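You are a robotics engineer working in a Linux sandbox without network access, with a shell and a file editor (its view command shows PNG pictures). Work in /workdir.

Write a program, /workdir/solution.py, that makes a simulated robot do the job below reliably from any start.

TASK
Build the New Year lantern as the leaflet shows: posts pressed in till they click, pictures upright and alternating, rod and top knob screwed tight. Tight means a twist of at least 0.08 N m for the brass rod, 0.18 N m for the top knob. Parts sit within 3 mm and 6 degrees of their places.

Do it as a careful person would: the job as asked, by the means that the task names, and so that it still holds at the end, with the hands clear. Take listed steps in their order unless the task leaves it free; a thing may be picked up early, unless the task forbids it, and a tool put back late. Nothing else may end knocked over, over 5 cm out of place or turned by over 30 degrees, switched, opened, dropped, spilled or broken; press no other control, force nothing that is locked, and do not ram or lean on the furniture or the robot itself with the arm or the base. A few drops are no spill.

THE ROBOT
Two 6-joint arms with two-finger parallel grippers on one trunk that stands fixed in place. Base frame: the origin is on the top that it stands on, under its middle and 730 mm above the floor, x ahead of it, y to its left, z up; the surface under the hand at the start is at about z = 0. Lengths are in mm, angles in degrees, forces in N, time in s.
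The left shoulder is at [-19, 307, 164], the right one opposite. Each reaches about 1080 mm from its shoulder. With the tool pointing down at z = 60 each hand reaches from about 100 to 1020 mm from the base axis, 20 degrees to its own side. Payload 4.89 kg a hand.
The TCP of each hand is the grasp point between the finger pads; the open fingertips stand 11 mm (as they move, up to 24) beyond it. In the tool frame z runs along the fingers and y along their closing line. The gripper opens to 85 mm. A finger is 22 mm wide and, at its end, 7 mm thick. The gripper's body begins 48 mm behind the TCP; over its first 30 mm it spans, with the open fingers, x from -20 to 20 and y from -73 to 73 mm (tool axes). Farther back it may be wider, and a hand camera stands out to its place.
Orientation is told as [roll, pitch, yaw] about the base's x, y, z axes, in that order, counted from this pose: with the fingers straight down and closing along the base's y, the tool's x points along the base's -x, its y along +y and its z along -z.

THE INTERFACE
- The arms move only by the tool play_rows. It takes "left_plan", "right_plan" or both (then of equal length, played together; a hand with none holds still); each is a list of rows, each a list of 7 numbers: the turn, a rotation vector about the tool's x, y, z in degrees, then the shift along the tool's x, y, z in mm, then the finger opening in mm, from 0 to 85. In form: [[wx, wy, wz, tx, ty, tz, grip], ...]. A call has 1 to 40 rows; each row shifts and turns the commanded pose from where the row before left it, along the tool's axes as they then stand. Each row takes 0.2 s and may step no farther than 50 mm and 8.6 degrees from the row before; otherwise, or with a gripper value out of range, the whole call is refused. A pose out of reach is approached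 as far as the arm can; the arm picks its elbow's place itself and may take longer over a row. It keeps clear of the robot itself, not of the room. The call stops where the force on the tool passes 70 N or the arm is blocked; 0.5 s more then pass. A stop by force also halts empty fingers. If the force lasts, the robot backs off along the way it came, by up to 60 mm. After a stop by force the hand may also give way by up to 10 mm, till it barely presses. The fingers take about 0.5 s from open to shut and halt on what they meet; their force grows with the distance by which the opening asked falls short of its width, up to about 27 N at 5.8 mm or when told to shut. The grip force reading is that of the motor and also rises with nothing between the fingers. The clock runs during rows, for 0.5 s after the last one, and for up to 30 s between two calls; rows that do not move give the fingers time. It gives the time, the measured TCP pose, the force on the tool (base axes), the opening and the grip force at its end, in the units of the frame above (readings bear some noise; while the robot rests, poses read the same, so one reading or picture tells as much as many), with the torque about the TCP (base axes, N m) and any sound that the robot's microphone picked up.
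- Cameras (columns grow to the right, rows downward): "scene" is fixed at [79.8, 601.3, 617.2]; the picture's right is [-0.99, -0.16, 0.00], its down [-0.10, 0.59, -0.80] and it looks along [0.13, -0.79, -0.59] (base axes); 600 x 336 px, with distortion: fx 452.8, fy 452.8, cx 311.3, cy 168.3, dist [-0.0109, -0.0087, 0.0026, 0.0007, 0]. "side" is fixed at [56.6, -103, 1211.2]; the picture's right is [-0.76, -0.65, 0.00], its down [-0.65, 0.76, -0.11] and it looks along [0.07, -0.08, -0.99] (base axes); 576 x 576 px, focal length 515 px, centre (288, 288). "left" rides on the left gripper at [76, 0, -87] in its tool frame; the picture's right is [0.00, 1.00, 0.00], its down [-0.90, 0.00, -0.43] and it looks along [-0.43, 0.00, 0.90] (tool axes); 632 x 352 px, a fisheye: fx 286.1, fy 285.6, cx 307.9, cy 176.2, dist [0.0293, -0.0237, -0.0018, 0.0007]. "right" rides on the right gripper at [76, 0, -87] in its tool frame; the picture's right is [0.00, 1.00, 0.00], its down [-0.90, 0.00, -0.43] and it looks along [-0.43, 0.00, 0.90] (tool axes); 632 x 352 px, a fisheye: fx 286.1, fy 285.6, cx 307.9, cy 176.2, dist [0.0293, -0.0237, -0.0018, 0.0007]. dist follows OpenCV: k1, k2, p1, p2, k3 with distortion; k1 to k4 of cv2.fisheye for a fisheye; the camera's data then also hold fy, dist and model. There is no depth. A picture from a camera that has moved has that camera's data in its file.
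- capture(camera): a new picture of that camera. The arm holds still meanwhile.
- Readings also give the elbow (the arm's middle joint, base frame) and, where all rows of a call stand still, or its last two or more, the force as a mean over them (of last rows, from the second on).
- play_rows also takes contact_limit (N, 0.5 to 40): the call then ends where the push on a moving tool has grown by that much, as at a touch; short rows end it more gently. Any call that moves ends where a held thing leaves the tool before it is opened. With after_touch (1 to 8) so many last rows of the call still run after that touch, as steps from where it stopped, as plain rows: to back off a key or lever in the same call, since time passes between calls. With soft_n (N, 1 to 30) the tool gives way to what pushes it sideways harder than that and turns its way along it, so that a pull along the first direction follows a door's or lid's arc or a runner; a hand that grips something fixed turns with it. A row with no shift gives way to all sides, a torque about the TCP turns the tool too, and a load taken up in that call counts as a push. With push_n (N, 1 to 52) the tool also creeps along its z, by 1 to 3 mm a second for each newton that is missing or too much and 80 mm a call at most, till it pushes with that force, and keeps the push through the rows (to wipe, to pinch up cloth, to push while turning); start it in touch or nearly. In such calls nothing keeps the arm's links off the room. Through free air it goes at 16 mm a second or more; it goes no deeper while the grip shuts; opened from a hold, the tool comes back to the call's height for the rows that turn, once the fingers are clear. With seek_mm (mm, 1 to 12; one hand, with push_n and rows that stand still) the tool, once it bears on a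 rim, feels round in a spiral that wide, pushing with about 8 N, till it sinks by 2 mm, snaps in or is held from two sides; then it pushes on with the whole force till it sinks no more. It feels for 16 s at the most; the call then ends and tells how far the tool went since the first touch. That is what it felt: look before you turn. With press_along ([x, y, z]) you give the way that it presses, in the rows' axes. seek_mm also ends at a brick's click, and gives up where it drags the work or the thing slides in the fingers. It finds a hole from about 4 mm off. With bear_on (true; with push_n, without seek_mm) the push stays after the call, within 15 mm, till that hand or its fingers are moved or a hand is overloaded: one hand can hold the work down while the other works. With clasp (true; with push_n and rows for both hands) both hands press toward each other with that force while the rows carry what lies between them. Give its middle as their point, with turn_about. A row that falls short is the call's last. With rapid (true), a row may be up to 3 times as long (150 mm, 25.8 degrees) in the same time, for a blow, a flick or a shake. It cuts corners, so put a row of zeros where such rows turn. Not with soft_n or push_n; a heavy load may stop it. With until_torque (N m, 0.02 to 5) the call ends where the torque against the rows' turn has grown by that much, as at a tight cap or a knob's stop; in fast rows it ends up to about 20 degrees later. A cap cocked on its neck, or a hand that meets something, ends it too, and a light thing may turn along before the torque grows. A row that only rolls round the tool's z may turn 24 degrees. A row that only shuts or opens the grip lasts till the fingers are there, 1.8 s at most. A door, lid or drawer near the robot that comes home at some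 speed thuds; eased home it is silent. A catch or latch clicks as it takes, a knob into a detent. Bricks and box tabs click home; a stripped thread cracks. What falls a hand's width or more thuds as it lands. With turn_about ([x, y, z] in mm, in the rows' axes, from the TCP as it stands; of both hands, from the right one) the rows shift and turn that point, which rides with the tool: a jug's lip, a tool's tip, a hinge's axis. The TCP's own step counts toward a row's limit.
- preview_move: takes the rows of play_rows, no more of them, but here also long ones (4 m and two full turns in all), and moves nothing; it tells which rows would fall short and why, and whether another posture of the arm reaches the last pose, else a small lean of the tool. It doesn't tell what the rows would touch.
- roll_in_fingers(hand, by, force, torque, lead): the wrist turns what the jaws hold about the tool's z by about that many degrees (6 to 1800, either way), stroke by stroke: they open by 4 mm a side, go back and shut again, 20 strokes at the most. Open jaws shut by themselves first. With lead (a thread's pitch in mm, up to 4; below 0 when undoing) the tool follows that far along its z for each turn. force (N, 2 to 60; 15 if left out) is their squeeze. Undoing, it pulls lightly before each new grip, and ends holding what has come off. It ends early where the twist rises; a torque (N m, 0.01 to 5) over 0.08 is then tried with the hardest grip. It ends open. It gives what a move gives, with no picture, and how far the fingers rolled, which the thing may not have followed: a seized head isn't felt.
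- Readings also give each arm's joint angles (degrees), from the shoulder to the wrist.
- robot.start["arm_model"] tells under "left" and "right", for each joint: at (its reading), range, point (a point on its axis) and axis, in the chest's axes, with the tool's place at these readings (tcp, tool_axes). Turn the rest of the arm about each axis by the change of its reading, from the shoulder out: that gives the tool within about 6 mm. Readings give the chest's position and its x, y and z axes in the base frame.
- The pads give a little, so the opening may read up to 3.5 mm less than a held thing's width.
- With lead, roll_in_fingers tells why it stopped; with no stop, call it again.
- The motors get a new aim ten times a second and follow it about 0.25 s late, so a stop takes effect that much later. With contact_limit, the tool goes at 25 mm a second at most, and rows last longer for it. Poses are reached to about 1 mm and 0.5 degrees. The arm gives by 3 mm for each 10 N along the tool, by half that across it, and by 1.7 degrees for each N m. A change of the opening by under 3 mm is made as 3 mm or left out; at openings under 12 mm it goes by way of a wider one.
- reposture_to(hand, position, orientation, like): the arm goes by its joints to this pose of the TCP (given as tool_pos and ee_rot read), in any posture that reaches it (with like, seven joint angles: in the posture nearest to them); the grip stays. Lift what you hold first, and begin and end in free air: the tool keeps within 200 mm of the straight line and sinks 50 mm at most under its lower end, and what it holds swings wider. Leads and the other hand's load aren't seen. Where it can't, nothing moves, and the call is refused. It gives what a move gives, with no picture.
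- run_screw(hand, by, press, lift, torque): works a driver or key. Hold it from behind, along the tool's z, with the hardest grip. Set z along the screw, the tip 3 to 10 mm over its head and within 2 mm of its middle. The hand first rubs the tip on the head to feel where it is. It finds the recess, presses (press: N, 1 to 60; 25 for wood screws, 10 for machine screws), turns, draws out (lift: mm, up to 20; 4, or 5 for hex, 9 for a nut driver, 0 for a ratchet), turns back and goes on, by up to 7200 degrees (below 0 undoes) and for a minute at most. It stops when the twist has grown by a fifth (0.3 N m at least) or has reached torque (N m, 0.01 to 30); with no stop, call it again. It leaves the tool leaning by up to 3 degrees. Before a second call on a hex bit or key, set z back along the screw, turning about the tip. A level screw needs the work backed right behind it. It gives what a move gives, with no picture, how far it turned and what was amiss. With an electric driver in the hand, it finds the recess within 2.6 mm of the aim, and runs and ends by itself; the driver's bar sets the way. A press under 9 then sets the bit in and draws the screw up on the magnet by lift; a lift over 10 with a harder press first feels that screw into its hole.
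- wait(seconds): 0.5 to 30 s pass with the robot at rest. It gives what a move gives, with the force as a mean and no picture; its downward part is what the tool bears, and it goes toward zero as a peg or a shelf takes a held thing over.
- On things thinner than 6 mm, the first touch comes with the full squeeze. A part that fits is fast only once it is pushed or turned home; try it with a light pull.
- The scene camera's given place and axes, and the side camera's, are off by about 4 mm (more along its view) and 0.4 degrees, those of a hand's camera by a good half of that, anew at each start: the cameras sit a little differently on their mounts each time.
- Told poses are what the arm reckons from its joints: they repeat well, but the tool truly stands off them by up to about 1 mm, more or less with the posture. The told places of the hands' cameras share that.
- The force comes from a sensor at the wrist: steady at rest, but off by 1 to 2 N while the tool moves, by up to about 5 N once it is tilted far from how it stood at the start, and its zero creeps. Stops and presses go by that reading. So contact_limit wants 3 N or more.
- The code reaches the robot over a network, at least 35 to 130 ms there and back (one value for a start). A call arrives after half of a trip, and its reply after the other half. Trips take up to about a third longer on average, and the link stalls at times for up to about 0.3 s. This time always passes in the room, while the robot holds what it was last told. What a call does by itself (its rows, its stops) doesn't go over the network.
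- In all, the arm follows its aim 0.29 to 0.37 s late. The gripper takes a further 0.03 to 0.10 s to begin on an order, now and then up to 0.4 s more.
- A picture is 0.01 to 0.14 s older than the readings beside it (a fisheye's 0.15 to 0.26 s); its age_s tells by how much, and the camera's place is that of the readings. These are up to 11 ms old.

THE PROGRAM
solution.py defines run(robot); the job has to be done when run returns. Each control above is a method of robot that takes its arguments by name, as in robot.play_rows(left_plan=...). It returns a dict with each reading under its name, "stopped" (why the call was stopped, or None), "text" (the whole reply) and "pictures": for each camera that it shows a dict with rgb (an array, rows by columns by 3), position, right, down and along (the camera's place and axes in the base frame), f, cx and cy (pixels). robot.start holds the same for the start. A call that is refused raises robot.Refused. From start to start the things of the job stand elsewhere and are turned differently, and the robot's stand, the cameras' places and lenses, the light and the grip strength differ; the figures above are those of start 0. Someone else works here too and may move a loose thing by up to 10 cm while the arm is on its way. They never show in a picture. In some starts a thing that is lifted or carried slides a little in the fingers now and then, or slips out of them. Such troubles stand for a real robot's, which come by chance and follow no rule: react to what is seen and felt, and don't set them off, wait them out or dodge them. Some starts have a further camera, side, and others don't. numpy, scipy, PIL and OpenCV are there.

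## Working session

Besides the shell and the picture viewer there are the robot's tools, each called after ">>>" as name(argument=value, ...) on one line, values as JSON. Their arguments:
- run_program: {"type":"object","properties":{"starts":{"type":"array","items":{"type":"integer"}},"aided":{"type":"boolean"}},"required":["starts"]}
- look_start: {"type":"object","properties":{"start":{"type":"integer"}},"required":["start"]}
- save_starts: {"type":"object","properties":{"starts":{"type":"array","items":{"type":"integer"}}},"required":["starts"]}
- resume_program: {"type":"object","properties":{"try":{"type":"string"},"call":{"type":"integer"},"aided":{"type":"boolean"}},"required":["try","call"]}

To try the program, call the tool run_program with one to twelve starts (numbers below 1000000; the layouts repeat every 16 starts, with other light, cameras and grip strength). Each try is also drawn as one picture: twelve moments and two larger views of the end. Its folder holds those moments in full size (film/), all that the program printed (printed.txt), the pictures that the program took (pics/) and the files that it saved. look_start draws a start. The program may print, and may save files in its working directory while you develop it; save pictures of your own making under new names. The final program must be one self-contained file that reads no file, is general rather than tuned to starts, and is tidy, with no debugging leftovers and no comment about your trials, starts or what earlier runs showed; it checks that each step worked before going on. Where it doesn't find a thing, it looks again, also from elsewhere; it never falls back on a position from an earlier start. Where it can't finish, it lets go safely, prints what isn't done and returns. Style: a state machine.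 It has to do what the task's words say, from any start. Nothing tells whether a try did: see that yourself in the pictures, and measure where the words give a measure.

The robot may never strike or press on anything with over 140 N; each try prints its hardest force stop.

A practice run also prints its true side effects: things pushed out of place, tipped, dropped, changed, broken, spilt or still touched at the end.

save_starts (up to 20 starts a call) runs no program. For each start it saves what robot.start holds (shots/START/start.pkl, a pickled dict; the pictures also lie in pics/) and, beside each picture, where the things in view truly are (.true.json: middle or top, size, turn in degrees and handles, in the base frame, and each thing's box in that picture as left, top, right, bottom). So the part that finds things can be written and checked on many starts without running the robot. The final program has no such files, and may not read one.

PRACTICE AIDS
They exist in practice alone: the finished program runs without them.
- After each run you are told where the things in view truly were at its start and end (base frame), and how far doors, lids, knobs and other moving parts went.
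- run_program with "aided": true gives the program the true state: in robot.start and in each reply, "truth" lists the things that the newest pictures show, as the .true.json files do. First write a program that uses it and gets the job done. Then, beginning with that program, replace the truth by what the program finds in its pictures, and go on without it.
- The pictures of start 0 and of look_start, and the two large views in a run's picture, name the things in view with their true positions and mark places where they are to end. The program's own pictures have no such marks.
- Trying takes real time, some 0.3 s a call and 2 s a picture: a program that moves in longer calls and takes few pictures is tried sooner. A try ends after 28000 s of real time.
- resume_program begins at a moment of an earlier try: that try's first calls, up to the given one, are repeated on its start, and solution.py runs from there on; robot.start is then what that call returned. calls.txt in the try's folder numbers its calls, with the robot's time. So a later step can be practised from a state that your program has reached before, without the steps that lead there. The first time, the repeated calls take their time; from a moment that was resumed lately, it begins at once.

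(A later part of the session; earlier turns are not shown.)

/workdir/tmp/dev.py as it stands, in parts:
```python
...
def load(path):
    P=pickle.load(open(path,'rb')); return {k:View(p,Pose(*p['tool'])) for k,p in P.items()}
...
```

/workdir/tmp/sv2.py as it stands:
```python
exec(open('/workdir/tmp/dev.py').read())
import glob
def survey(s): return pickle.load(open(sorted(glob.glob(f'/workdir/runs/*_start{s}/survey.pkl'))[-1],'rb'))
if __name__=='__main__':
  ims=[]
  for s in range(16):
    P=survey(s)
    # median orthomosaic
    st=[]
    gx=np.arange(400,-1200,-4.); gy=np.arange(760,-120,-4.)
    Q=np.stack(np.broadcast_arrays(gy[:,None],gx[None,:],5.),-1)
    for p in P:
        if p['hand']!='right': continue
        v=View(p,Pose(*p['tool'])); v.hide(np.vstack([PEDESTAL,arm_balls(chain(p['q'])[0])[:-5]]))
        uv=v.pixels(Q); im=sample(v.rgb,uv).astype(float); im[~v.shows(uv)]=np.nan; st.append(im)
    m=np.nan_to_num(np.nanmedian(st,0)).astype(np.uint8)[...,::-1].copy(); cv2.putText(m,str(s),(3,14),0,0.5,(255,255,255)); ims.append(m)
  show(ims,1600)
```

View /workdir/tmp/end042.png

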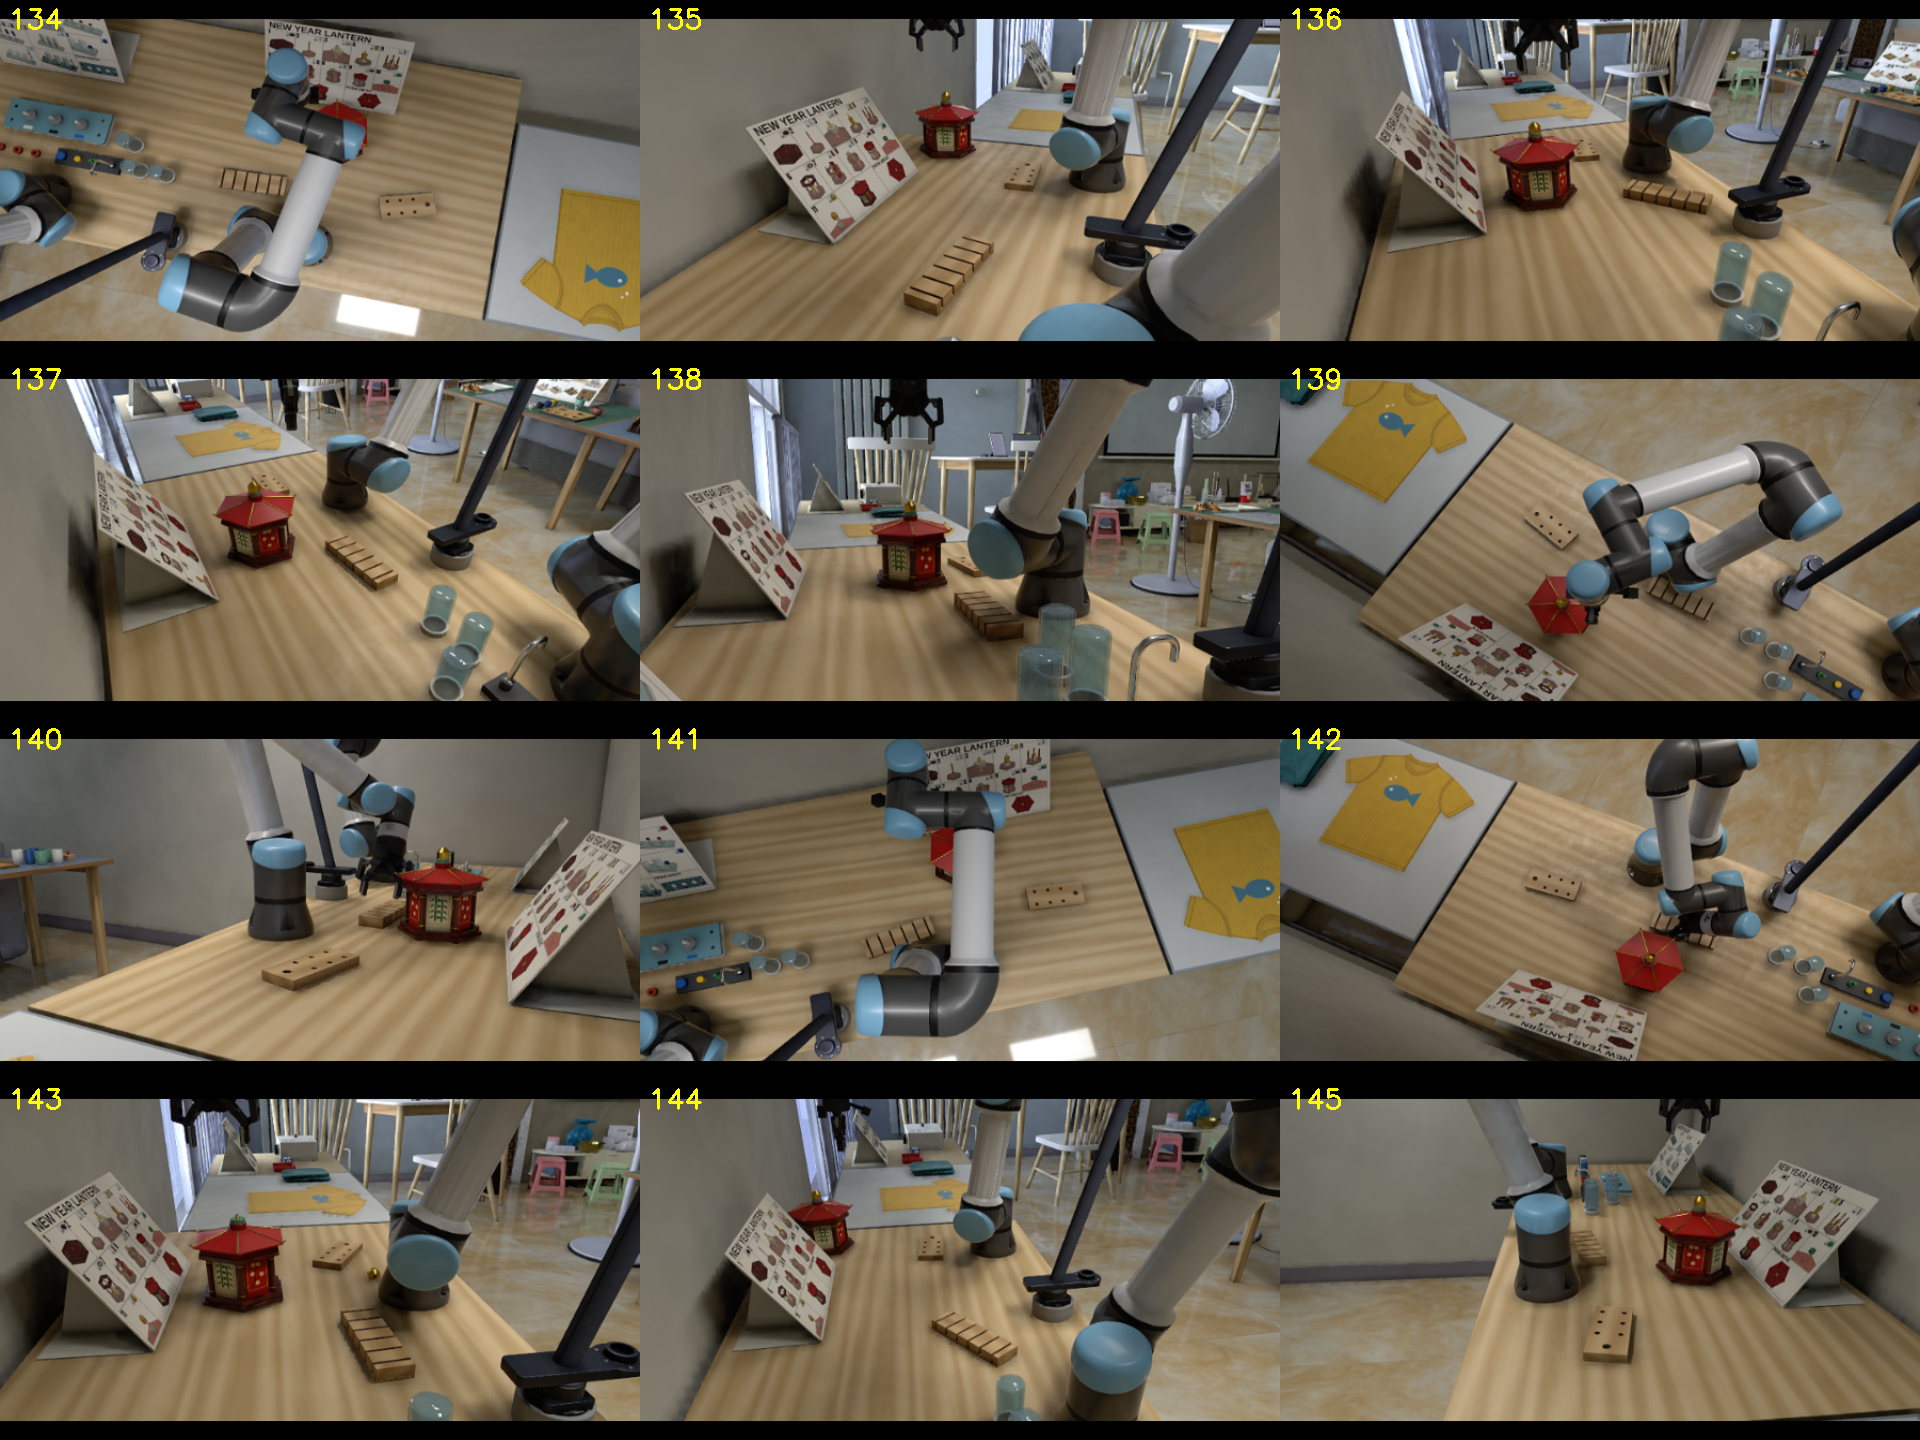

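View /workdir/tmp/end042h.png

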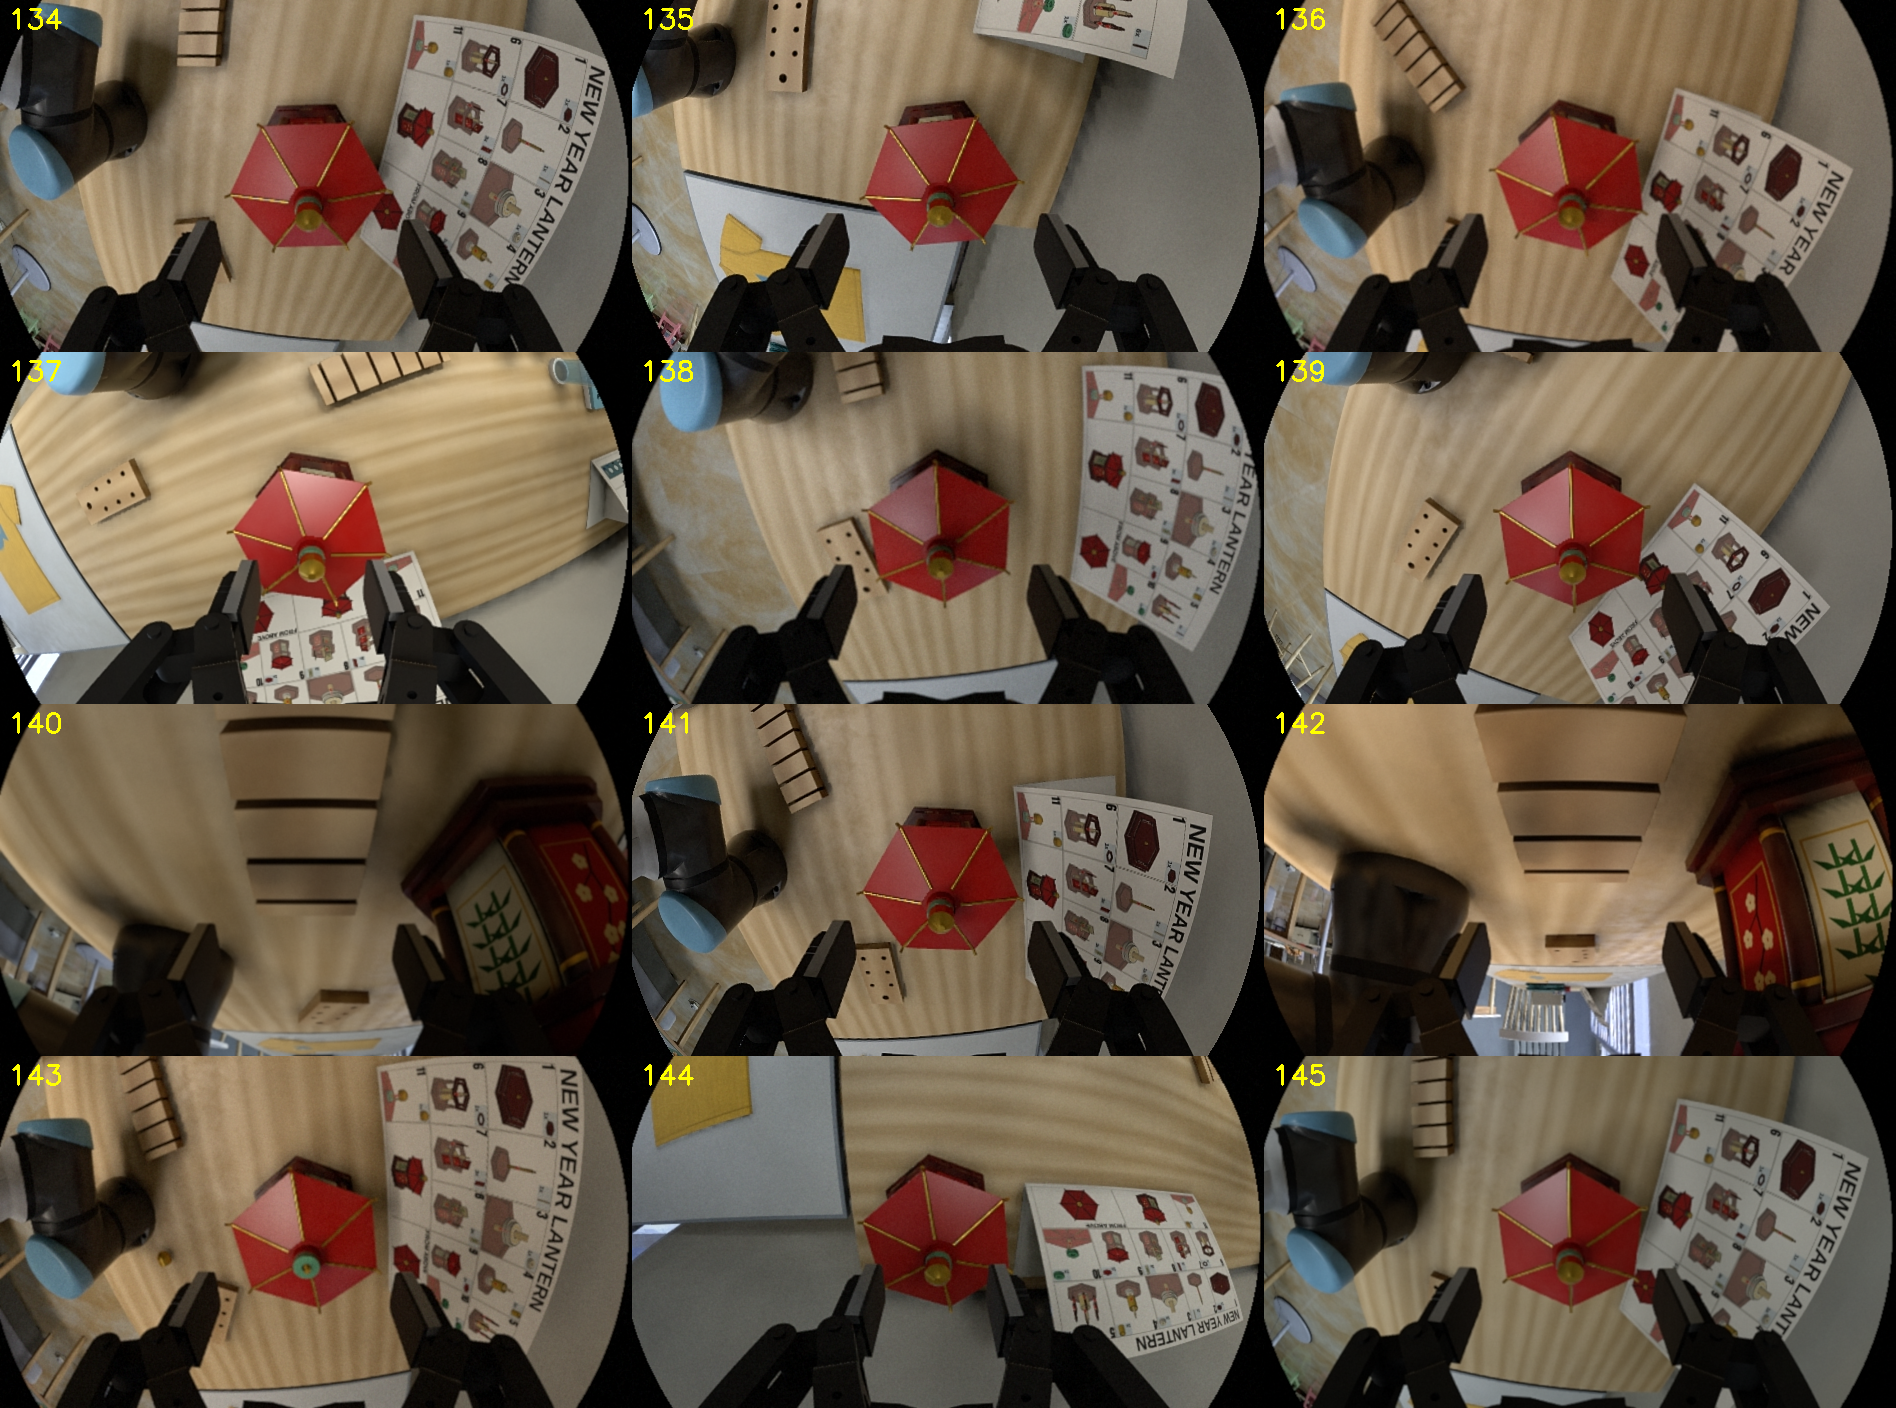

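```bash
cd /workdir; cat runs/042_start140/pics/500_right.json; echo; cat runs/042_start142/pics/516_right.json; echo; tail -12 runs/042_start140/calls.txt; tail -12 runs/042_start142/calls.txt; cat tmp/rr.py; cat tmp/ed.py; cat mkf.sh mkr.sh; ls tmp/*.py ex
```

```text
{"position": [244.0, -129.8, 132.7], "right": [0.9967, -0.0814, -0.0005], "down": [-0.0516, -0.6363, 0.7697], "along": [-0.063, -0.7671, -0.6384], "f": 286.1, "cx": 307.9, "cy": 176.2, "fy": 285.6, "dist": [0.0293, -0.0237, -0.0018, 0.0007], "model": "fisheye", "age_s": 0.24}
{"position": [229.5, -170.7, 103.7], "right": [0.9989, 0.0459, -0.0004], "down": [0.0194, -0.4141, 0.9101], "along": [0.0416, -0.9091, -0.4145], "f": 286.1, "cx": 307.9, "cy": 176.2, "fy": 285.6, "dist": [0.0293, -0.0237, -0.0018, 0.0007], "model": "fisheye", "age_s": 0.232}
443 1495.1 s play_rows
444 1497.3 s play_rows
445 1497.4 s capture
446 1498.8 s play_rows
447 1498.9 s capture
448 1500.5 s play_rows
449 1503.7 s play_rows
450 1505.7 s play_rows
451 1507.3 s play_rows
452 1508.7 s play_rows
453 1510.8 s play_rows
454 1511.0 s capture
459 1477.1 s play_rows
460 1479.2 s play_rows
461 1479.3 s capture
462 1480.6 s play_rows
463 1480.7 s capture
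464 1482.3 s play_rows
465 1485.5 s play_rows
466 1487.4 s play_rows
467 1489.0 s play_rows
468 1490.3 s play_rows
469 1492.5 s play_rows
470 1492.6 s capture
exec(open('/workdir/tmp/off.py').read())
import json
def rundir(r): return f'/workdir/runs/{r}' if glob.glob(f'/workdir/runs/{r}') else sorted(glob.glob(f'/workdir/runs/{r}*'))[-1]
def recs(r): return pickle.load(open(rundir(r)+'/rec.pkl','rb'))
def restore(rec):
    class F: start=pickle.load(open('/workdir/shots/2/start.pkl','rb'))
    job=Job(F); W=job.world
    e=Rotation.from_matrix(rec['tool'][1]@TOOL_DOWN).as_euler('xyz',degrees=True)
    job.arm.reply=dict(F.start,**{'right_tool_pos':rec['tool'][0],'right_ee_rot':e,'right_joint angles':rec['q'],'right_finger_gap':rec['gap']}); job.arm.aim=job.arm.tool; job.arm.opening=rec['opening']
    for t,(h,s) in zip(W.things,rec['things']):
        t.holder=None if h is None else job.arm if h=='arm' else W.things[h]; t.seat=s and Pose(*s)
        if h=='arm': job.arm.held=t
    W.clutter,W.fixed,job.table_edge=rec['clutter'],rec['fixed'],rec['edge']; job.tracks=rec.get('tracks',NO_SOLIDS); job.homes={W.things[k]:Pose(*p) for k,p in (rec['home'] or {}).items()}; job.eye.mount=Pose(*rec['mount'])
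    return job
def picture(r,n,hand='right'):
    caps=[int(l.split()[0]) for l in open(rundir(r)+'/calls.txt') if 'capture' in l]; fs=sorted((f[:-4] for f in glob.glob(rundir(r)+'/pics/*.png') if '/000_' not in f),key=lambda f:int(f.split('/')[-1].split('_')[0]))
    f=fs[len(fs)-len(caps)+caps.index(n)]; j=json.load(open(f+'.json')); j['rgb']=cv2.imread(f+'.png')[...,::-1].copy(); return j
def recview(r,rec):
    v=View(picture(r,rec['pic']),Pose(*rec['tool']),rec['gap'],Pose(*rec['mount'])); v.hide(np.vstack([MAST,arm_bulk(rec['q'])])); return v
def overlay(r,rec,scale=2,alone=None,**k):
    job=restore(rec); th=job.world.things[rec['thing']]; v=recview(r,rec)
    mem=[th] if (rec['tone'] is not None if alone is None else alone) else [m for m in job.world.group(th) if m.pose]
    return draw(v,job.eye.shape_of(mem),Pose(*rec['pose']),scale,label=f"{rec['pic']} {th.kind.name} {rec['q_edges']:.2f}",**k)
if sys.argv[0].endswith('rr.py'):
    r=sys.argv[1]; want=set(map(int,sys.argv[2:]))
    show([overlay(r,x) for x in recs(r) if x['thing'] is not None and x['pic'] in want],1600)
def sub(path, *pairs):
    p='/workdir/'+('' if '/' in path else 'src/')+path; s=open(p).read()
    for a,b in zip(pairs[::2],pairs[1::2]):
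        assert s.count(a)==1, (path, s.count(a), a[:80])
        s=s.replace(a,b)
    open(p,'w').write(s)
def between(path, start, end, new):
    p='/workdir/'+('' if '/' in path else 'src/')+path; s=open(p).read()
    assert s.count(start)==1,(path,start,s.count(start)); i=s.index(start); j=len(s) if end is None else s.index(end,i+1)
    open(p,'w').write(s[:i]+new+s[j:])
#!/bin/bash
# the clean build
cat src/[a-z]_*.py | grep -v '^ *note(' > solution.py
python -m py_compile solution.py; date; wc -l solution.py; grep -c "note(" solution.py
#!/bin/bash
# mkr.sh [extra-file]
cat src/[a-z]_*.py ex/dbg.py $1 > solution.py
python -m py_compile solution.py; date
tmp/cal.py
tmp/cal2.py
tmp/cal3.py
tmp/cands.py
tmp/col.py
tmp/cv.py
tmp/dev.py
tmp/e1.py
tmp/e10.py
tmp/e2.py
tmp/e3.py
tmp/e4.py
tmp/e5.py
tmp/e6.py
tmp/e7.py
tmp/e70.py
tmp/e71.py
tmp/e72.py
tmp/e73.py
tmp/e8.py
tmp/e9.py
tmp/ed.py
tmp/heldq.py
tmp/heldstat.py
tmp/k1.py
tmp/lay.py
tmp/mock.py
tmp/mont.py
tmp/moved.py
tmp/off.py
tmp/ov.py
tmp/p1.py
tmp/p2.py
tmp/p3.py
tmp/p4.py
tmp/p41.py
tmp/p42.py
tmp/p5.py
tmp/pl.py
tmp/pv.py
tmp/reach.py
tmp/rr.py
tmp/selfc.py
tmp/selfc2.py
tmp/snap.py
tmp/solution_039.py
tmp/stats.py
tmp/sum.py
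tmp/sv.py
tmp/sv2.py
tmp/t.py
tmp/t19.py
tmp/t2.py
tmp/t3.py
tmp/t4.py
tmp/t40.py
tmp/t5.py
tmp/t50.py
tmp/t51.py
tmp/t6.py
tmp/t60.py
tmp/t61.py
tmp/t62.py
tmp/t63.py
tmp/t64.py
tmp/t65.py
tmp/t66.py
tmp/t67.py
tmp/t68.py
tmp/t69.py
tmp/t7.py
tmp/t70.py
tmp/t71.py
tmp/t72.py
tmp/t8.py
tmp/t_shove.py
tmp/t_shove2.py
tmp/v.py

ex:
common.py
dbg.py
e1.py
e2.py
e3.py
e4.py
e5.py
e6.py
e7.py
m1.py
m2.py
m3.py
m4.py
m5.py
m6.py
m7.py
m8.py
s1.py
sab.py
```

```bash
cd /workdir; awk '$1>=405' runs/042_start143/calls.txt | awk '{printf "%s:%s:%s ", $1,int($2),substr($4,1,4)} END{print ""}' | fold -w 220; ls runs/042_start143/pics/*.png | sed 's/.*\///' | tr '\n' ' ' | sed 's/_right.png//g'
```

```text
405:1216:play 406:1223:play 407:1223:capt 408:1225:play 409:1226:play 410:1227:play 411:1236:play 412:1237:play 413:1238:play 414:1240:play 415:1240:capt 416:1246:play 417:1246:capt 418:1248:play 419:1251:play 420:1253:p
lay 421:1255:play 422:1259:play 423:1259:capt 424:1261:play 425:1262:play 426:1263:play 427:1268:play 428:1269:play 429:1271:play 430:1271:capt 431:1277:play 432:1277:capt 433:1279:play 434:1282:play 435:1283:play 436:12
84:play 437:1286:play 438:1288:play 439:1290:play 440:1290:capt 441:1294:play 442:1295:capt 443:1299:play 444:1299:capt 445:1302:play 446:1302:capt 447:1306:play 448:1306:capt 449:1311:play 450:1311:capt 451:1316:play 45
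2:1316:capt 453:1320:play 454:1320:capt 455:1323:play 456:1323:capt 457:1327:play 458:1327:capt 459:1329:play 460:1329:capt 461:1337:play 462:1337:capt 463:1341:play 464:1341:capt 465:1349:play 466:1349:capt 467:1353:pla
y 468:1353:capt 469:1358:play 470:1358:capt 471:1362:play 472:1362:capt 473:1373:play 474:1378:play 475:1378:capt 476:1381:play 477:1381:capt 478:1386:play 479:1386:capt 480:1393:play 481:1393:capt 482:1396:play 483:1396
:capt 484:1407:play 485:1407:capt 486:1412:play 487:1412:capt 488:1420:play 489:1420:capt 490:1424:play 491:1424:capt 492:1428:play 493:1428:capt 494:1433:play 495:1433:capt 496:1443:play 497:1448:play 498:1448:capt 499:
1453:play 500:1453:capt 501:1460:play 502:1460:capt 503:1468:play 504:1469:play 505:1469:capt 506:1474:play 507:1474:capt 508:1483:play 509:1483:capt 510:1487:play 511:1487:capt 512:1495:play 513:1495:capt 514:1505:play 
515:1505:capt 516:1507:play 517:1510:play 518:1511:play 519:1512:play 520:1520:play 521:1520:capt 522:1521:play 523:1524:play 524:1526:play 525:1526:capt 526:1529:play 527:1530:play 528:1532:play 529:1533:play 530:1535:p
lay 531:1536:play 532:1538:play 533:1540:play 534:1541:play 535:1543:play 536:1544:play 537:1546:play 538:1547:play 539:1549:play 540:1550:play 541:1552:play 542:1553:play 543:1555:play 544:1556:play 545:1558:play 546:15
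59:play 547:1561:play 548:1562:play 549:1564:play 550:1565:play 551:1567:play 552:1568:play 553:1570:play 554:1571:play 555:1573:play 556:1575:play 557:1576:play 558:1577:play 559:1579:play 560:1581:play 561:1582:play 56
2:1584:play 563:1586:play 564:1587:play 565:1588:play 566:1590:play 567:1591:play 568:1593:play 569:1595:play 570:1596:play 571:1598:play 572:1599:play 573:1601:play 574:1602:play 575:1604:play 576:1605:play 577:1607:pla
y 578:1608:play 579:1610:play 580:1611:play 581:1613:play 582:1677:roll 583:1738:roll 584:1778:roll 585:1779:play 586:1782:play 587:1783:play 588:1783:capt 589:1788:play 590:1788:capt 591:1796:play 592:1796:capt 593:1802
:play 594:1803:capt 595:1808:play 596:1808:capt 597:1812:play 598:1812:capt 599:1821:play 600:1824:play 601:1828:play 602:1830:play 603:1832:play 604:1832:capt 605:1837:play 606:1837:capt 607:1841:play 608:1841:capt 609:
1846:play 610:1846:capt 611:1850:play 612:1850:capt 613:1855:play 614:1855:capt 615:1872:play 616:1872:capt 617:1874:play 618:1877:play 619:1878:play 620:1880:play 621:1884:play 622:1884:capt 623:1886:play 624:1891:play 
625:1892:play 626:1894:play 627:1894:capt 628:1899:play 629:1899:capt 630:1900:play 631:1904:play 632:1906:play 633:1907:play 634:1908:play 635:1911:play 636:1914:play 637:1914:capt 638:1918:play 639:1919:capt 640:1923:p
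lay 641:1923:capt 642:1927:play 643:1927:capt 644:1931:play 645:1931:capt 646:1936:play 647:1936:capt 648:1943:play 649:1943:capt 650:1945:play 651:1948:play 652:1949:play 653:1950:play 654:1956:play 655:1956:capt 656:19
58:play 657:1960:play 658:1961:play 659:1963:play 660:1963:capt 661:1967:play 662:1967:capt 663:1969:play 664:1972:play 665:1973:play 666:1975:play 667:1982:play 668:1982:capt 669:1984:play 670:1987:play 671:1989:play 67
2:1989:capt 673:1991:play 674:1992:play 675:1993:play 676:1995:play 677:1996:play 678:1998:play 679:1999:play 680:2001:play 681:2002:play 682:2004:play 683:2006:play 684:2007:play 685:2009:play 686:2010:play 687:2012:pla
y 688:2013:play 689:2015:play 690:2017:play 691:2018:play 692:2020:play 693:2021:play 694:2023:play 695:2024:play 696:2026:play 697:2027:play 698:2029:play 699:2030:play 700:2032:play 701:2033:play 702:2035:play 703:2036
:play 704:2038:play 705:2039:play 706:2041:play 707:2043:play 708:2045:play 709:2046:play 710:2048:play 711:2049:play 712:2051:play 713:2052:play 714:2054:play 715:2055:play 716:2057:play 717:2058:play 718:2060:play 719:
2061:play 720:2063:play 721:2065:play 722:2067:play 723:2068:play 724:2070:play 725:2071:play 726:2073:play 727:2074:play 728:2076:play 729:2078:play 730:2080:play 731:2081:play 732:2083:play 733:2084:play 734:2086:play 
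735:2087:play 736:2089:play 737:2090:play 738:2092:play 739:2093:play 740:2095:play 741:2096:play 742:2098:play 743:2100:play 744:2108:play 745:2108:capt 746:2109:play 747:2113:play 748:2114:play 749:2116:play 750:2116:c
apt 751:2118:play 752:2118:capt 753:2120:play 754:2123:play 755:2125:play 756:2126:play 757:2132:play 758:2132:capt 759:2134:play 760:2137:play 761:2139:play 762:2139:capt 763:2141:play 764:2143:play 765:2144:play 766:21
46:play 767:2147:play 768:2149:play 769:2150:play 770:2152:play 771:2153:play 772:2155:play 773:2156:play 774:2158:play 775:2159:play 776:2161:play 777:2162:play 778:2164:play 779:2165:play 780:2167:play 781:2168:play 78
2:2170:play 783:2171:play 784:2173:play 785:2174:play 786:2176:play 787:2177:play 788:2179:play 789:2180:play 790:2182:play 791:2183:play 792:2185:play 793:2187:play 794:2188:play 795:2190:play 796:2192:play 797:2193:pla
y 798:2195:play 799:2196:play 800:2198:play 801:2199:play 802:2201:play 803:2202:play 804:2204:play 805:2205:play 806:2207:play 807:2208:play 808:2210:play 809:2211:play 810:2213:play 811:2214:play 812:2216:play 813:2238
:roll 814:2239:play 815:2241:play 816:2243:play 817:2243:capt 818:2247:play 819:2247:capt 820:2255:play 821:2255:capt 822:2259:play 823:2259:capt 824:2263:play 825:2263:capt 826:2268:play 827:2268:capt 828:2272:play 829:
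2272:capt 830:2276:play 831:2277:capt 832:2285:play 833:2285:capt 834:2290:play 835:2290:capt 836:2294:play 837:2294:capt 838:2297:play 839:2297:capt 840:2301:play 841:2301:capt 842:2302:play 843:2302:capt 844:2311:play 
845:2311:capt 846:2319:play 847:2319:capt 848:2324:play 849:2324:capt 850:2349:play 851:2349:capt 852:2351:play 853:2353:play 854:2355:play 855:2358:play 856:2358:capt 857:2362:play 858:2362:capt 859:2367:play 860:2367:c
apt 861:2371:play 862:2371:capt 863:2376:play 864:2376:capt 865:2380:play 866:2380:capt 867:2406:play 868:2408:play 869:2408:capt 870:2410:play 871:2413:play 872:2415:play 873:2421:play 874:2422:play 875:2424:play 876:24
25:capt 877:2426:play 878:2426:capt 879:2427:play 880:2430:play 881:2432:play 882:2434:play 883:2435:play 884:2437:play 885:2437:capt 886:2441:play 887:2441:capt 
000_left.png 000 000_scene.png 000_side.png 003_left.png 005_left.png 008_left.png 011 014 016 019 022 025 028 030 033 036 045 048 050 054 056 059 061 064 067 069 071 074 076 079 081 084 086 088 091 093 095 098 109 111 113 115 119 121 124 126 128 135 139 152 154 161 169 173 179 190 193 201 213 216 224 238 240 248 261 263 271 278 280 287 297 299 306 316 329 332 341 347 349 357 363 365 372 379 381 388 395 397 405 411 413 420 427 429 436 442 444 450 459 461 467 474 476 484 487 489 491 493 495 497 499 501 503 505 507 509 511 513 515 517 521 523 525 527 529 531 533 535 537 539 541 545 547 549 552 554 556 558 560 562 568 573 638 640 642 644 646 648 655 657 659 661 663 665 667 673 678 680 688 690 692 695 697 699 701 707 712 714 720 724 798 803 805 811 816 871 873 876 878 880 882 884 886 888 890 892 894 896 898 900 902 904 906 911 913 915 917 920 922 925 932 934 941 943 
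```

```bash
cd /workdir; cat tmp/off.py | head -20; cat > tmp/m143.py <<'E'
import glob, json, cv2, numpy as np, sys
r=sys.argv[1]; want=list(map(int,sys.argv[2:]))
d=f'/workdir/runs/{r}'
caps=[int(l.split()[0]) for l in open(d+'/calls.txt') if 'capture' in l]
fs=sorted((f[:-4] for f in glob.glob(d+'/pics/*.png') if '/000_' not in f),key=lambda f:int(f.split('/')[-1].split('_')[0]))
tiles=[]
for n in want:
    f=fs[len(fs)-len(caps)+caps.index(n)]; j=json.load(open(f+'.json')); im=cv2.imread(f+'.png')
    cv2.putText(im,str(n),(8,28),0,0.9,(0,255,255),2); tiles.append(im); print(n,f[-13:],j['position'],j['along'])
while len(tiles)%3: tiles.append(0*tiles[0])
cv2.imwrite('tmp/a.png',np.vstack([np.hstack(tiles[i:i+3]) for i in range(0,len(tiles),3)]))
E
python tmp/m143.py 042_start143 432 440 442 509 511 513 515 521 525 588 590 616
```

```text
__name__='x'
exec(open('/workdir/tmp/sv2.py').read())
import time
LOG=[]
def note(*a): LOG.append(a)
class FR:
    def __init__(s,st,P):
        s.start=pickle.load(open(f'/workdir/shots/{st}/start.pkl','rb')); p=P[-1]; s.start['right_joint angles']=list(p['q']); s.start['left_joint angles']=list(p['ql'])
def mkview(p):
    v=View(p,Pose(*p['tool']),85,CAMERA_MOUNT); v.hide(np.vstack([MAST,arm_bulk(p['q']),arm_bulk(p['ql'])*(1,-1,1,1)])); return v
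def truth(P):
    T={}
    for p in P:
        for t in p['truth']: T[(t['name'],tuple(t['centre']))]=t
    return list(T.values())
def stock(s,fresh=False):
    import os
    P=survey(s); job=Job(FR(s,P)); job.world.fixed=np.vstack([MAST,left_arm_balls(P[-1]['ql'])]); f=f'/workdir/tmp/stock{s}.pkl'
    if fresh or not os.path.exists(f):
        job.views=[mkview(p) for p in P]; job.take_stock(); pickle.dump(([(t.seat.p,t.seat.R) if t.seat else None for t in job.world.things],job.world.clutter,job.table_edge),open(f,'wb'))
432 ics/476_right [-64.2, -797.6, 166.7] [0.4339, -0.001, -0.9009]
440 ics/484_right [-146.3, -788.7, 342.5] [0.4323, -0.0044, -0.9017]
442 ics/487_right [41.6, -726.4, 372.6] [-0.0658, -0.1655, -0.984]
509 ics/556_right [-0.9, -748.7, 206.2] [0.2598, -0.3391, -0.9042]
511 ics/558_right [33.4, -853.7, 223.5] [0.0982, 0.1526, -0.9834]
513 ics/560_right [144.5, -842.3, 206.2] [-0.4232, 0.0991, -0.9006]
515 ics/562_right [7.7, -881.8, 166.8] [0.2747, 0.3377, -0.9003]
521 ics/568_right [352.3, -443.6, 343.4] [0.3714, -0.21, -0.9045]
525 ics/573_right [349.1, -448.3, 343.8] [0.3704, -0.2171, -0.9032]
588 ics/638_right [255.3, -479.2, 342.1] [0.4337, -0.001, -0.9011]
590 ics/640_right [442.5, -415.8, 373.6] [-0.0648, -0.1718, -0.983]
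616 ics/667_right [293.0, -312.7, 168.2] [0.4283, -0.0258, -0.9032]
```

View /workdir/tmp/a.png

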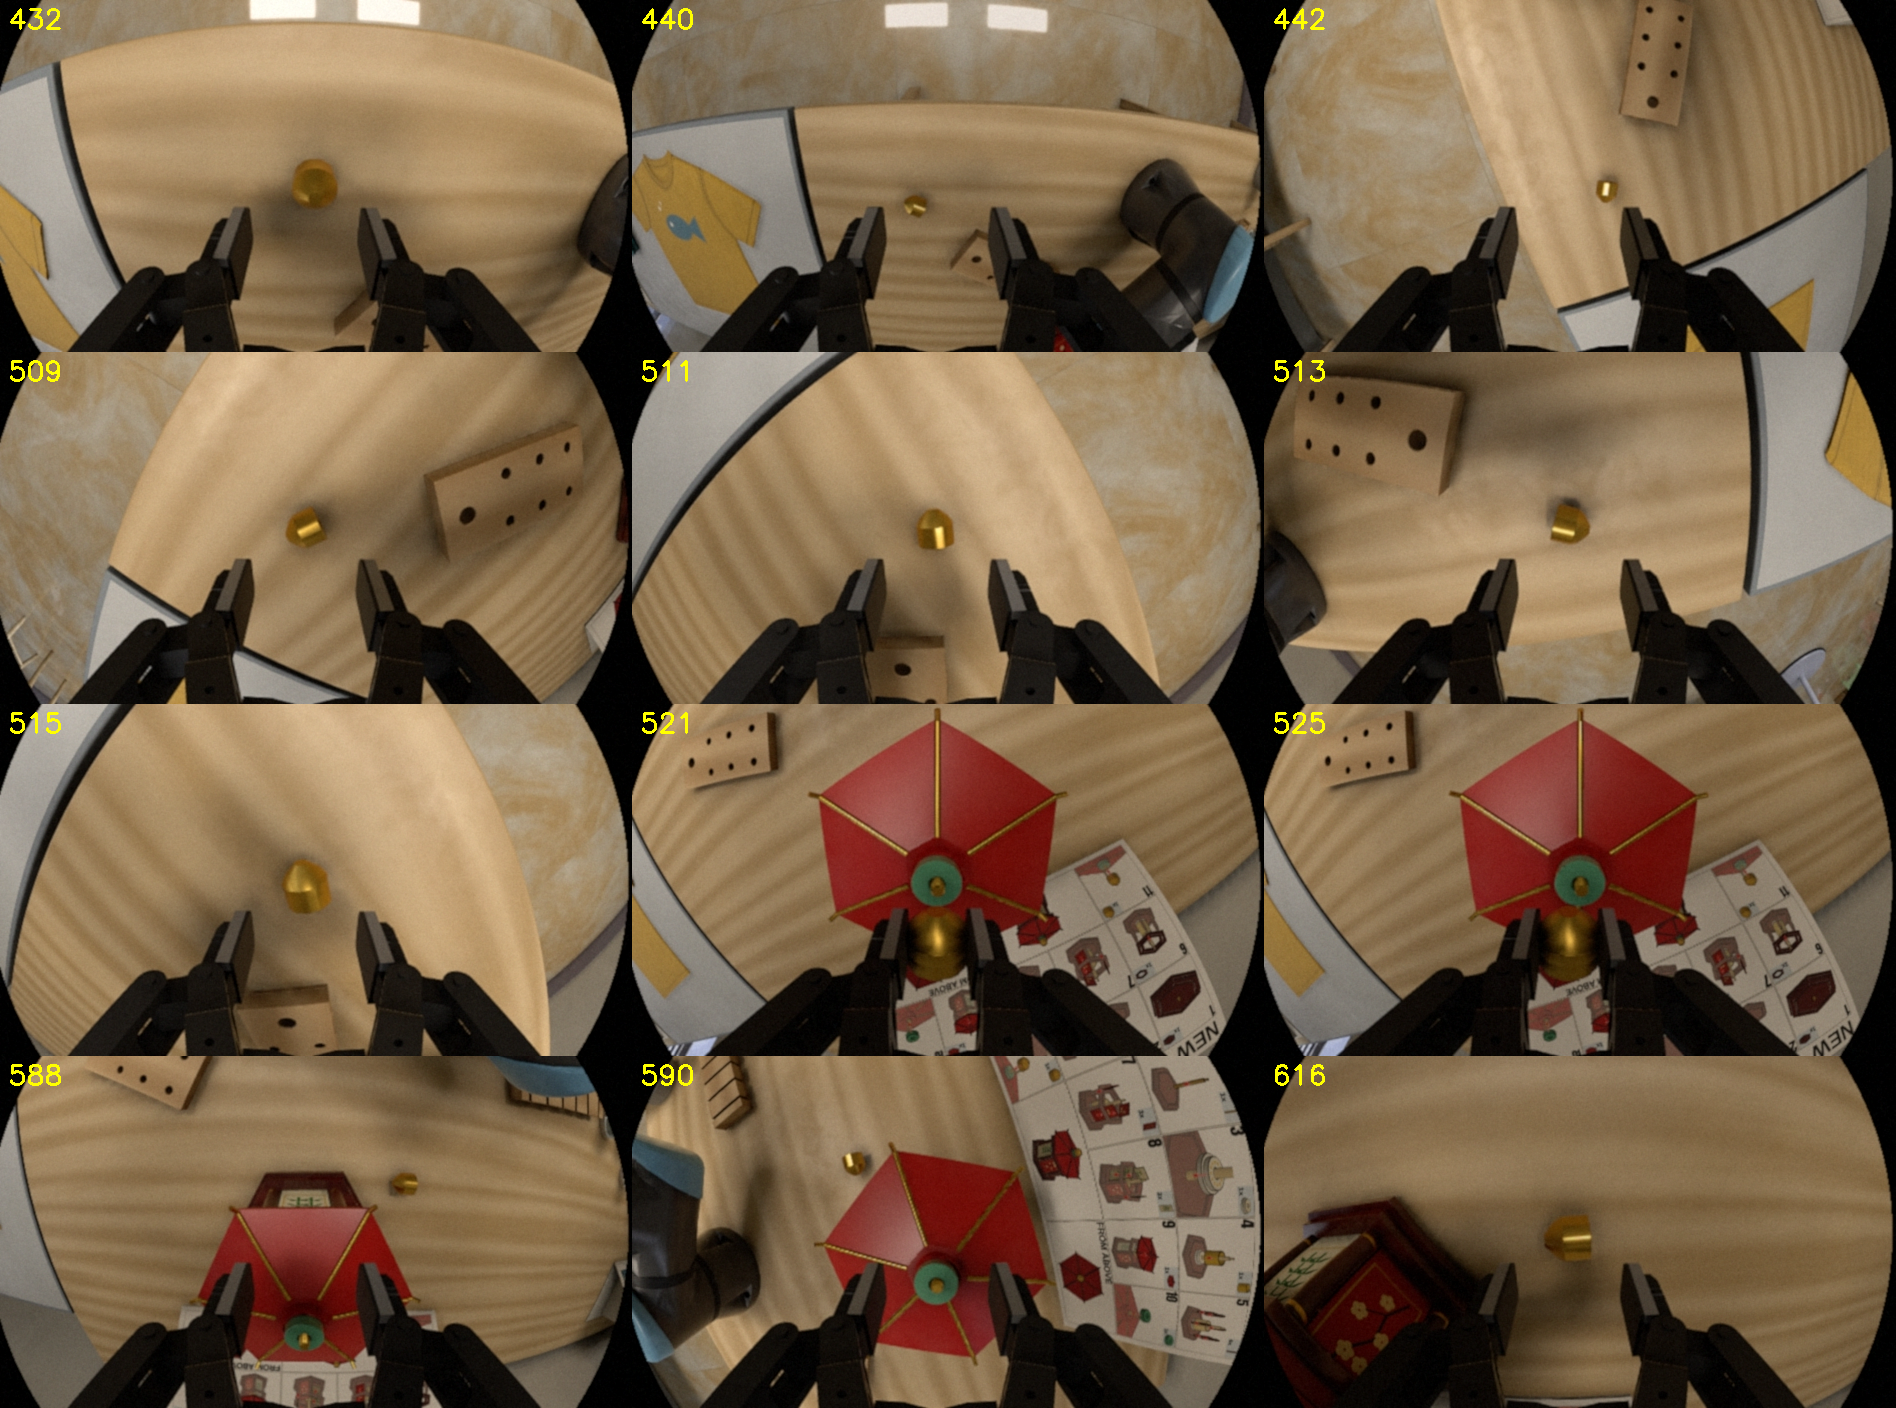

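```bash
cd /workdir; cat tmp/sv2.py | head -30; cat ex/dbg.py | head -80; cat ex/sab.py; python - <<'E'
import pickle,glob,numpy as np
for r in sorted(glob.glob('runs/04[01]_start*')):
    R=pickle.load(open(r+'/rec.pkl','rb')); x=R[-1]
    import json
    f=sorted(glob.glob(r+'/pics/*_right.json'))[-1]
    print(r[-12:], int(r[-3:])%16, json.load(open(f))['position'], x['pic'], open(r+'/calls.txt').read().split('\n')[-2])
E
```

```text
exec(open('/workdir/tmp/dev.py').read())
import glob
def survey(s): return pickle.load(open(sorted(glob.glob(f'/workdir/runs/*_start{s}/survey.pkl'))[-1],'rb'))
if __name__=='__main__':
  ims=[]
  for s in range(16):
    P=survey(s)
    # median orthomosaic
    st=[]
    gx=np.arange(400,-1200,-4.); gy=np.arange(760,-120,-4.)
    Q=np.stack(np.broadcast_arrays(gy[:,None],gx[None,:],5.),-1)
    for p in P:
        if p['hand']!='right': continue
        v=View(p,Pose(*p['tool'])); v.hide(np.vstack([PEDESTAL,arm_balls(chain(p['q'])[0])[:-5]]))
        uv=v.pixels(Q); im=sample(v.rgb,uv).astype(float); im[~v.shows(uv)]=np.nan; st.append(im)
    m=np.nan_to_num(np.nanmedian(st,0)).astype(np.uint8)[...,::-1].copy(); cv2.putText(m,str(s),(3,14),0,0.5,(255,255,255)); ims.append(m)
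  show(ims,1600)


# ======== debugging hooks
import pickle, time, traceback, sys, os
np.set_printoptions(precision=1, suppress=True, linewidth=200)
D = dict(calls=0, truth=[], t=0, n=0, job=None, takes={})
NAMES = {'base': 'lantern base', 'crown': 'lantern crown', 'roof': 'lantern roof', 'rod': 'brass rod', 'post': 'lantern post'}
SABOTAGE = {}
class Spy:
    def __init__(s, robot): s._r = robot; s.start = robot.start; s.Refused = robot.Refused
    def __getattr__(s, name):
        f = getattr(s._r, name)
        def g(**k):
            if name == 'play_rows' and D.get('drop') is not None and len(k['right_plan']) > 4:
                rows = k['right_plan']; n = int(D.pop('drop') * (len(rows) - 3)); g0 = rows[0][6]; wide = min(85, D['job'].arm.gap + 14); say('  SABOTAGE row', n, 'of', len(rows))
                k['right_plan'] = rows[:n] + [row[:6] + [wide] for row in rows[n:n + 2]] + [[0] * 6 + [wide]] * 2 + [[0] * 6 + [g0]] * 3
            r = f(**k); D['calls'] += 1; D['t'] = r.get('t', D['t'])
            if name == 'capture': D['truth'] = r.get('truth', []); D['pic'] = D['calls']
            return r
        return g
def dump(job):
    W = job.world; ix = lambda h: None if h is None else 'arm' if h is job.arm else W.things.index(h)
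    return dict(things=[(ix(t.holder), t.seat and (t.seat.p, t.seat.R)) for t in W.things], tool=(job.arm.tool.p, job.arm.tool.R), q=job.arm.joints,
                mount=(job.eye.mount.p, job.eye.mount.R), clutter=W.clutter, fixed=W.fixed, edge=job.table_edge, tracks=job.tracks,
                home={W.things.index(h): (p.p, p.R) for h, p in job.homes.items()}, gap=job.arm.gap, opening=job.arm.opening, calls=D['calls'], truth=D['truth'])
LOGF = open('log.txt', 'w')
def say(*a): print(f"[{D['calls']} {D['t']:.0f}s]", *a, file=LOGF, flush=True)
def off_truth(thing, pose):
    c = pose((0, 0, thing.kind.height / 2)); T = [t for t in D['truth'] if t['name'] == NAMES.get(thing.kind.name, thing.kind.name)]
    if not T: return ''
    t = min(T, key=lambda t: norm(vec(t['centre']) - c)); per = 360 / thing.kind.fold if thing.kind.fold else 0
    return f"err {c - t['centre']} yaw {wrap(pose.yaw - t['yaw'], per) if per else 0:.0f} tilt {pose.tilt:.1f}/{t['tilt']}"
REC = []
def note(tag, *a):
    if tag == 'play':
        r = a[0].reply
        if r['stopped']: say('  stop:', r['stopped'][:110].replace('the force on the tool changed by as much as was asked', 'LIM').split('; the comm')[0], 'F', a[0].force, 'p', a[0].tool.p)
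        if 'heard' in r['text']: say('  ', r['text'][r['text'].index('heard'):][:40].split('\n')[0])
    elif tag == 'measure':
        thing, pose, on_edges, tone, views, shape, found = a
        say(f"  see {thing.kind.name} {'ok' if found else 'NO'} q {on_edges:.2f} tone {tone if tone is None else round(tone, 2)} moved {pose.p - thing.pose.p} {wrap(pose.yaw - thing.pose.yaw):.1f}", off_truth(thing, pose))
        REC.append(dict(dump(D['job']), thing=D['job'].world.things.index(thing), pose=(pose.p, pose.R), q_edges=on_edges, tone=tone, pic=D['pic'], state=D['state']))
    elif tag == 'candidates':
        thing, centre, reach, guesses, views, found = a
        for merit, seen in found[:3]:
            say(f"  cand {thing.kind.name} {merit:.2f} q {seen.on_edges:.2f} tone {seen.tone and round(seen.tone, 2)} at {seen.pose(thing.kind.middle)} z {seen.pose.R[:, 2]}", off_truth(thing, seen.pose))
        REC.append(dict(dump(D['job']), thing=None, state='cand', what=D['job'].world.things.index(thing), centre=centre, reach=reach, guesses=[(g.p, g.R) for g in guesses], views=[v.rec for v in views], found=[(m, (s.pose.p, s.pose.R), s.on_edges, s.tone) for m, s in found]))
    elif tag == 'calibrate': say('  calibrate q %.2f' % a[2], 'mount', a[3].p, np.round(rotvec_of(a[3].R) * 10) , off_truth(a[0], a[1]))
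    elif tag == 'grasp': say('  grasp', a[0].kind.name, 'gap', a[2].gap, 'F', a[2].force, 'off', a[2].tool.p - a[2].aim.p)
    elif tag == 'lower': say('  lower', a[0].tool.p - a[1].p, 'F', a[0].force)
    elif tag == 'screw': say('  screw', a[0].reply['stopped'], a[0].tool.p, {k: v for k, v in a[0].reply.items() if 'roll' in k or k in ('right_torque', 'right_finger_gap')})
    elif tag == 'stock': D.setdefault('stock', {})[a[0].kind.name] = f"{a[0].kind.name[:5]} {a[1].p[0]:.0f},{a[1].p[1]:.0f} {a[2]:.2f}"
    elif tag == 'site': say('  site', a[0], round(a[1], 2))
    elif tag == 'move':
        t = a[0].pose @ a[1].grip.tool; g = a[1].goal @ a[1].grip.tool
        say('  move', a[0].kind.name, a[0].pose.p, 'z', np.round(t.R[:, 2] * 10), 'to', a[1].goal.p, 'z', np.round(g.R[:, 2] * 10), 'merit %.2f' % a[1].merit, 'w', a[1].grip.width)
    elif tag == 'trouble':
        say('Trouble:', a[0])
        if not isinstance(a[0], Trouble): say(''.join(traceback.format_exception(a[0])))
    elif tag == 'check': say('  check', a[0].kind.name, a[1], '%.1f' % a[2])
    elif tag == 'state':
        D['job'], D['state'] = a[0], a[1].__name__
        if D.get('stock'): say('  stock', '; '.join(D.pop('stock').values()))
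        say(D['state'], f'cpu {time.process_time():.0f}')
        REC.append(dict(dump(a[0]), state=D['state'], thing=None))
    else: say('  ' + tag, *a)
_snap = Eye.snap
def snap(self, hand='right'):
    view = _snap(self, hand)
    view.rec = dict(pic=D['pic'], tool=(view.tool.p, view.tool.R), gap=self.arm.gap, q=self.arm.joints, mount=(self.mount.p, self.mount.R))
    return view
Eye.snap = snap
_take = Hand.take
def take(self, thing, grip, way_in):
    _take(self, thing, grip, way_in)
    name = thing.kind.name; n = D['takes'][name] = D['takes'].get(name, 0) + 1
    how = D['plan'].get((name, n))
    D['drop'] = how
Hand.take = take
_run = run
SABOTAGE = {43: {('post', 2): 0.1, ('post', 5): 0.25}, 45: {('blossom pane', 2): 0.12, ('bamboo pane', 1): 0.25},
            47: {('rod', 1): 0.15, ('top knob', 1): 0.15}, 51: {('crown', 1): 0.2, ('jade ring', 1): 0.15, ('shade tube', 1): 0.15}}Traceback (most recent call last):
  File "<stdin>", line 6, in <module>
KeyError: 'pic'
```

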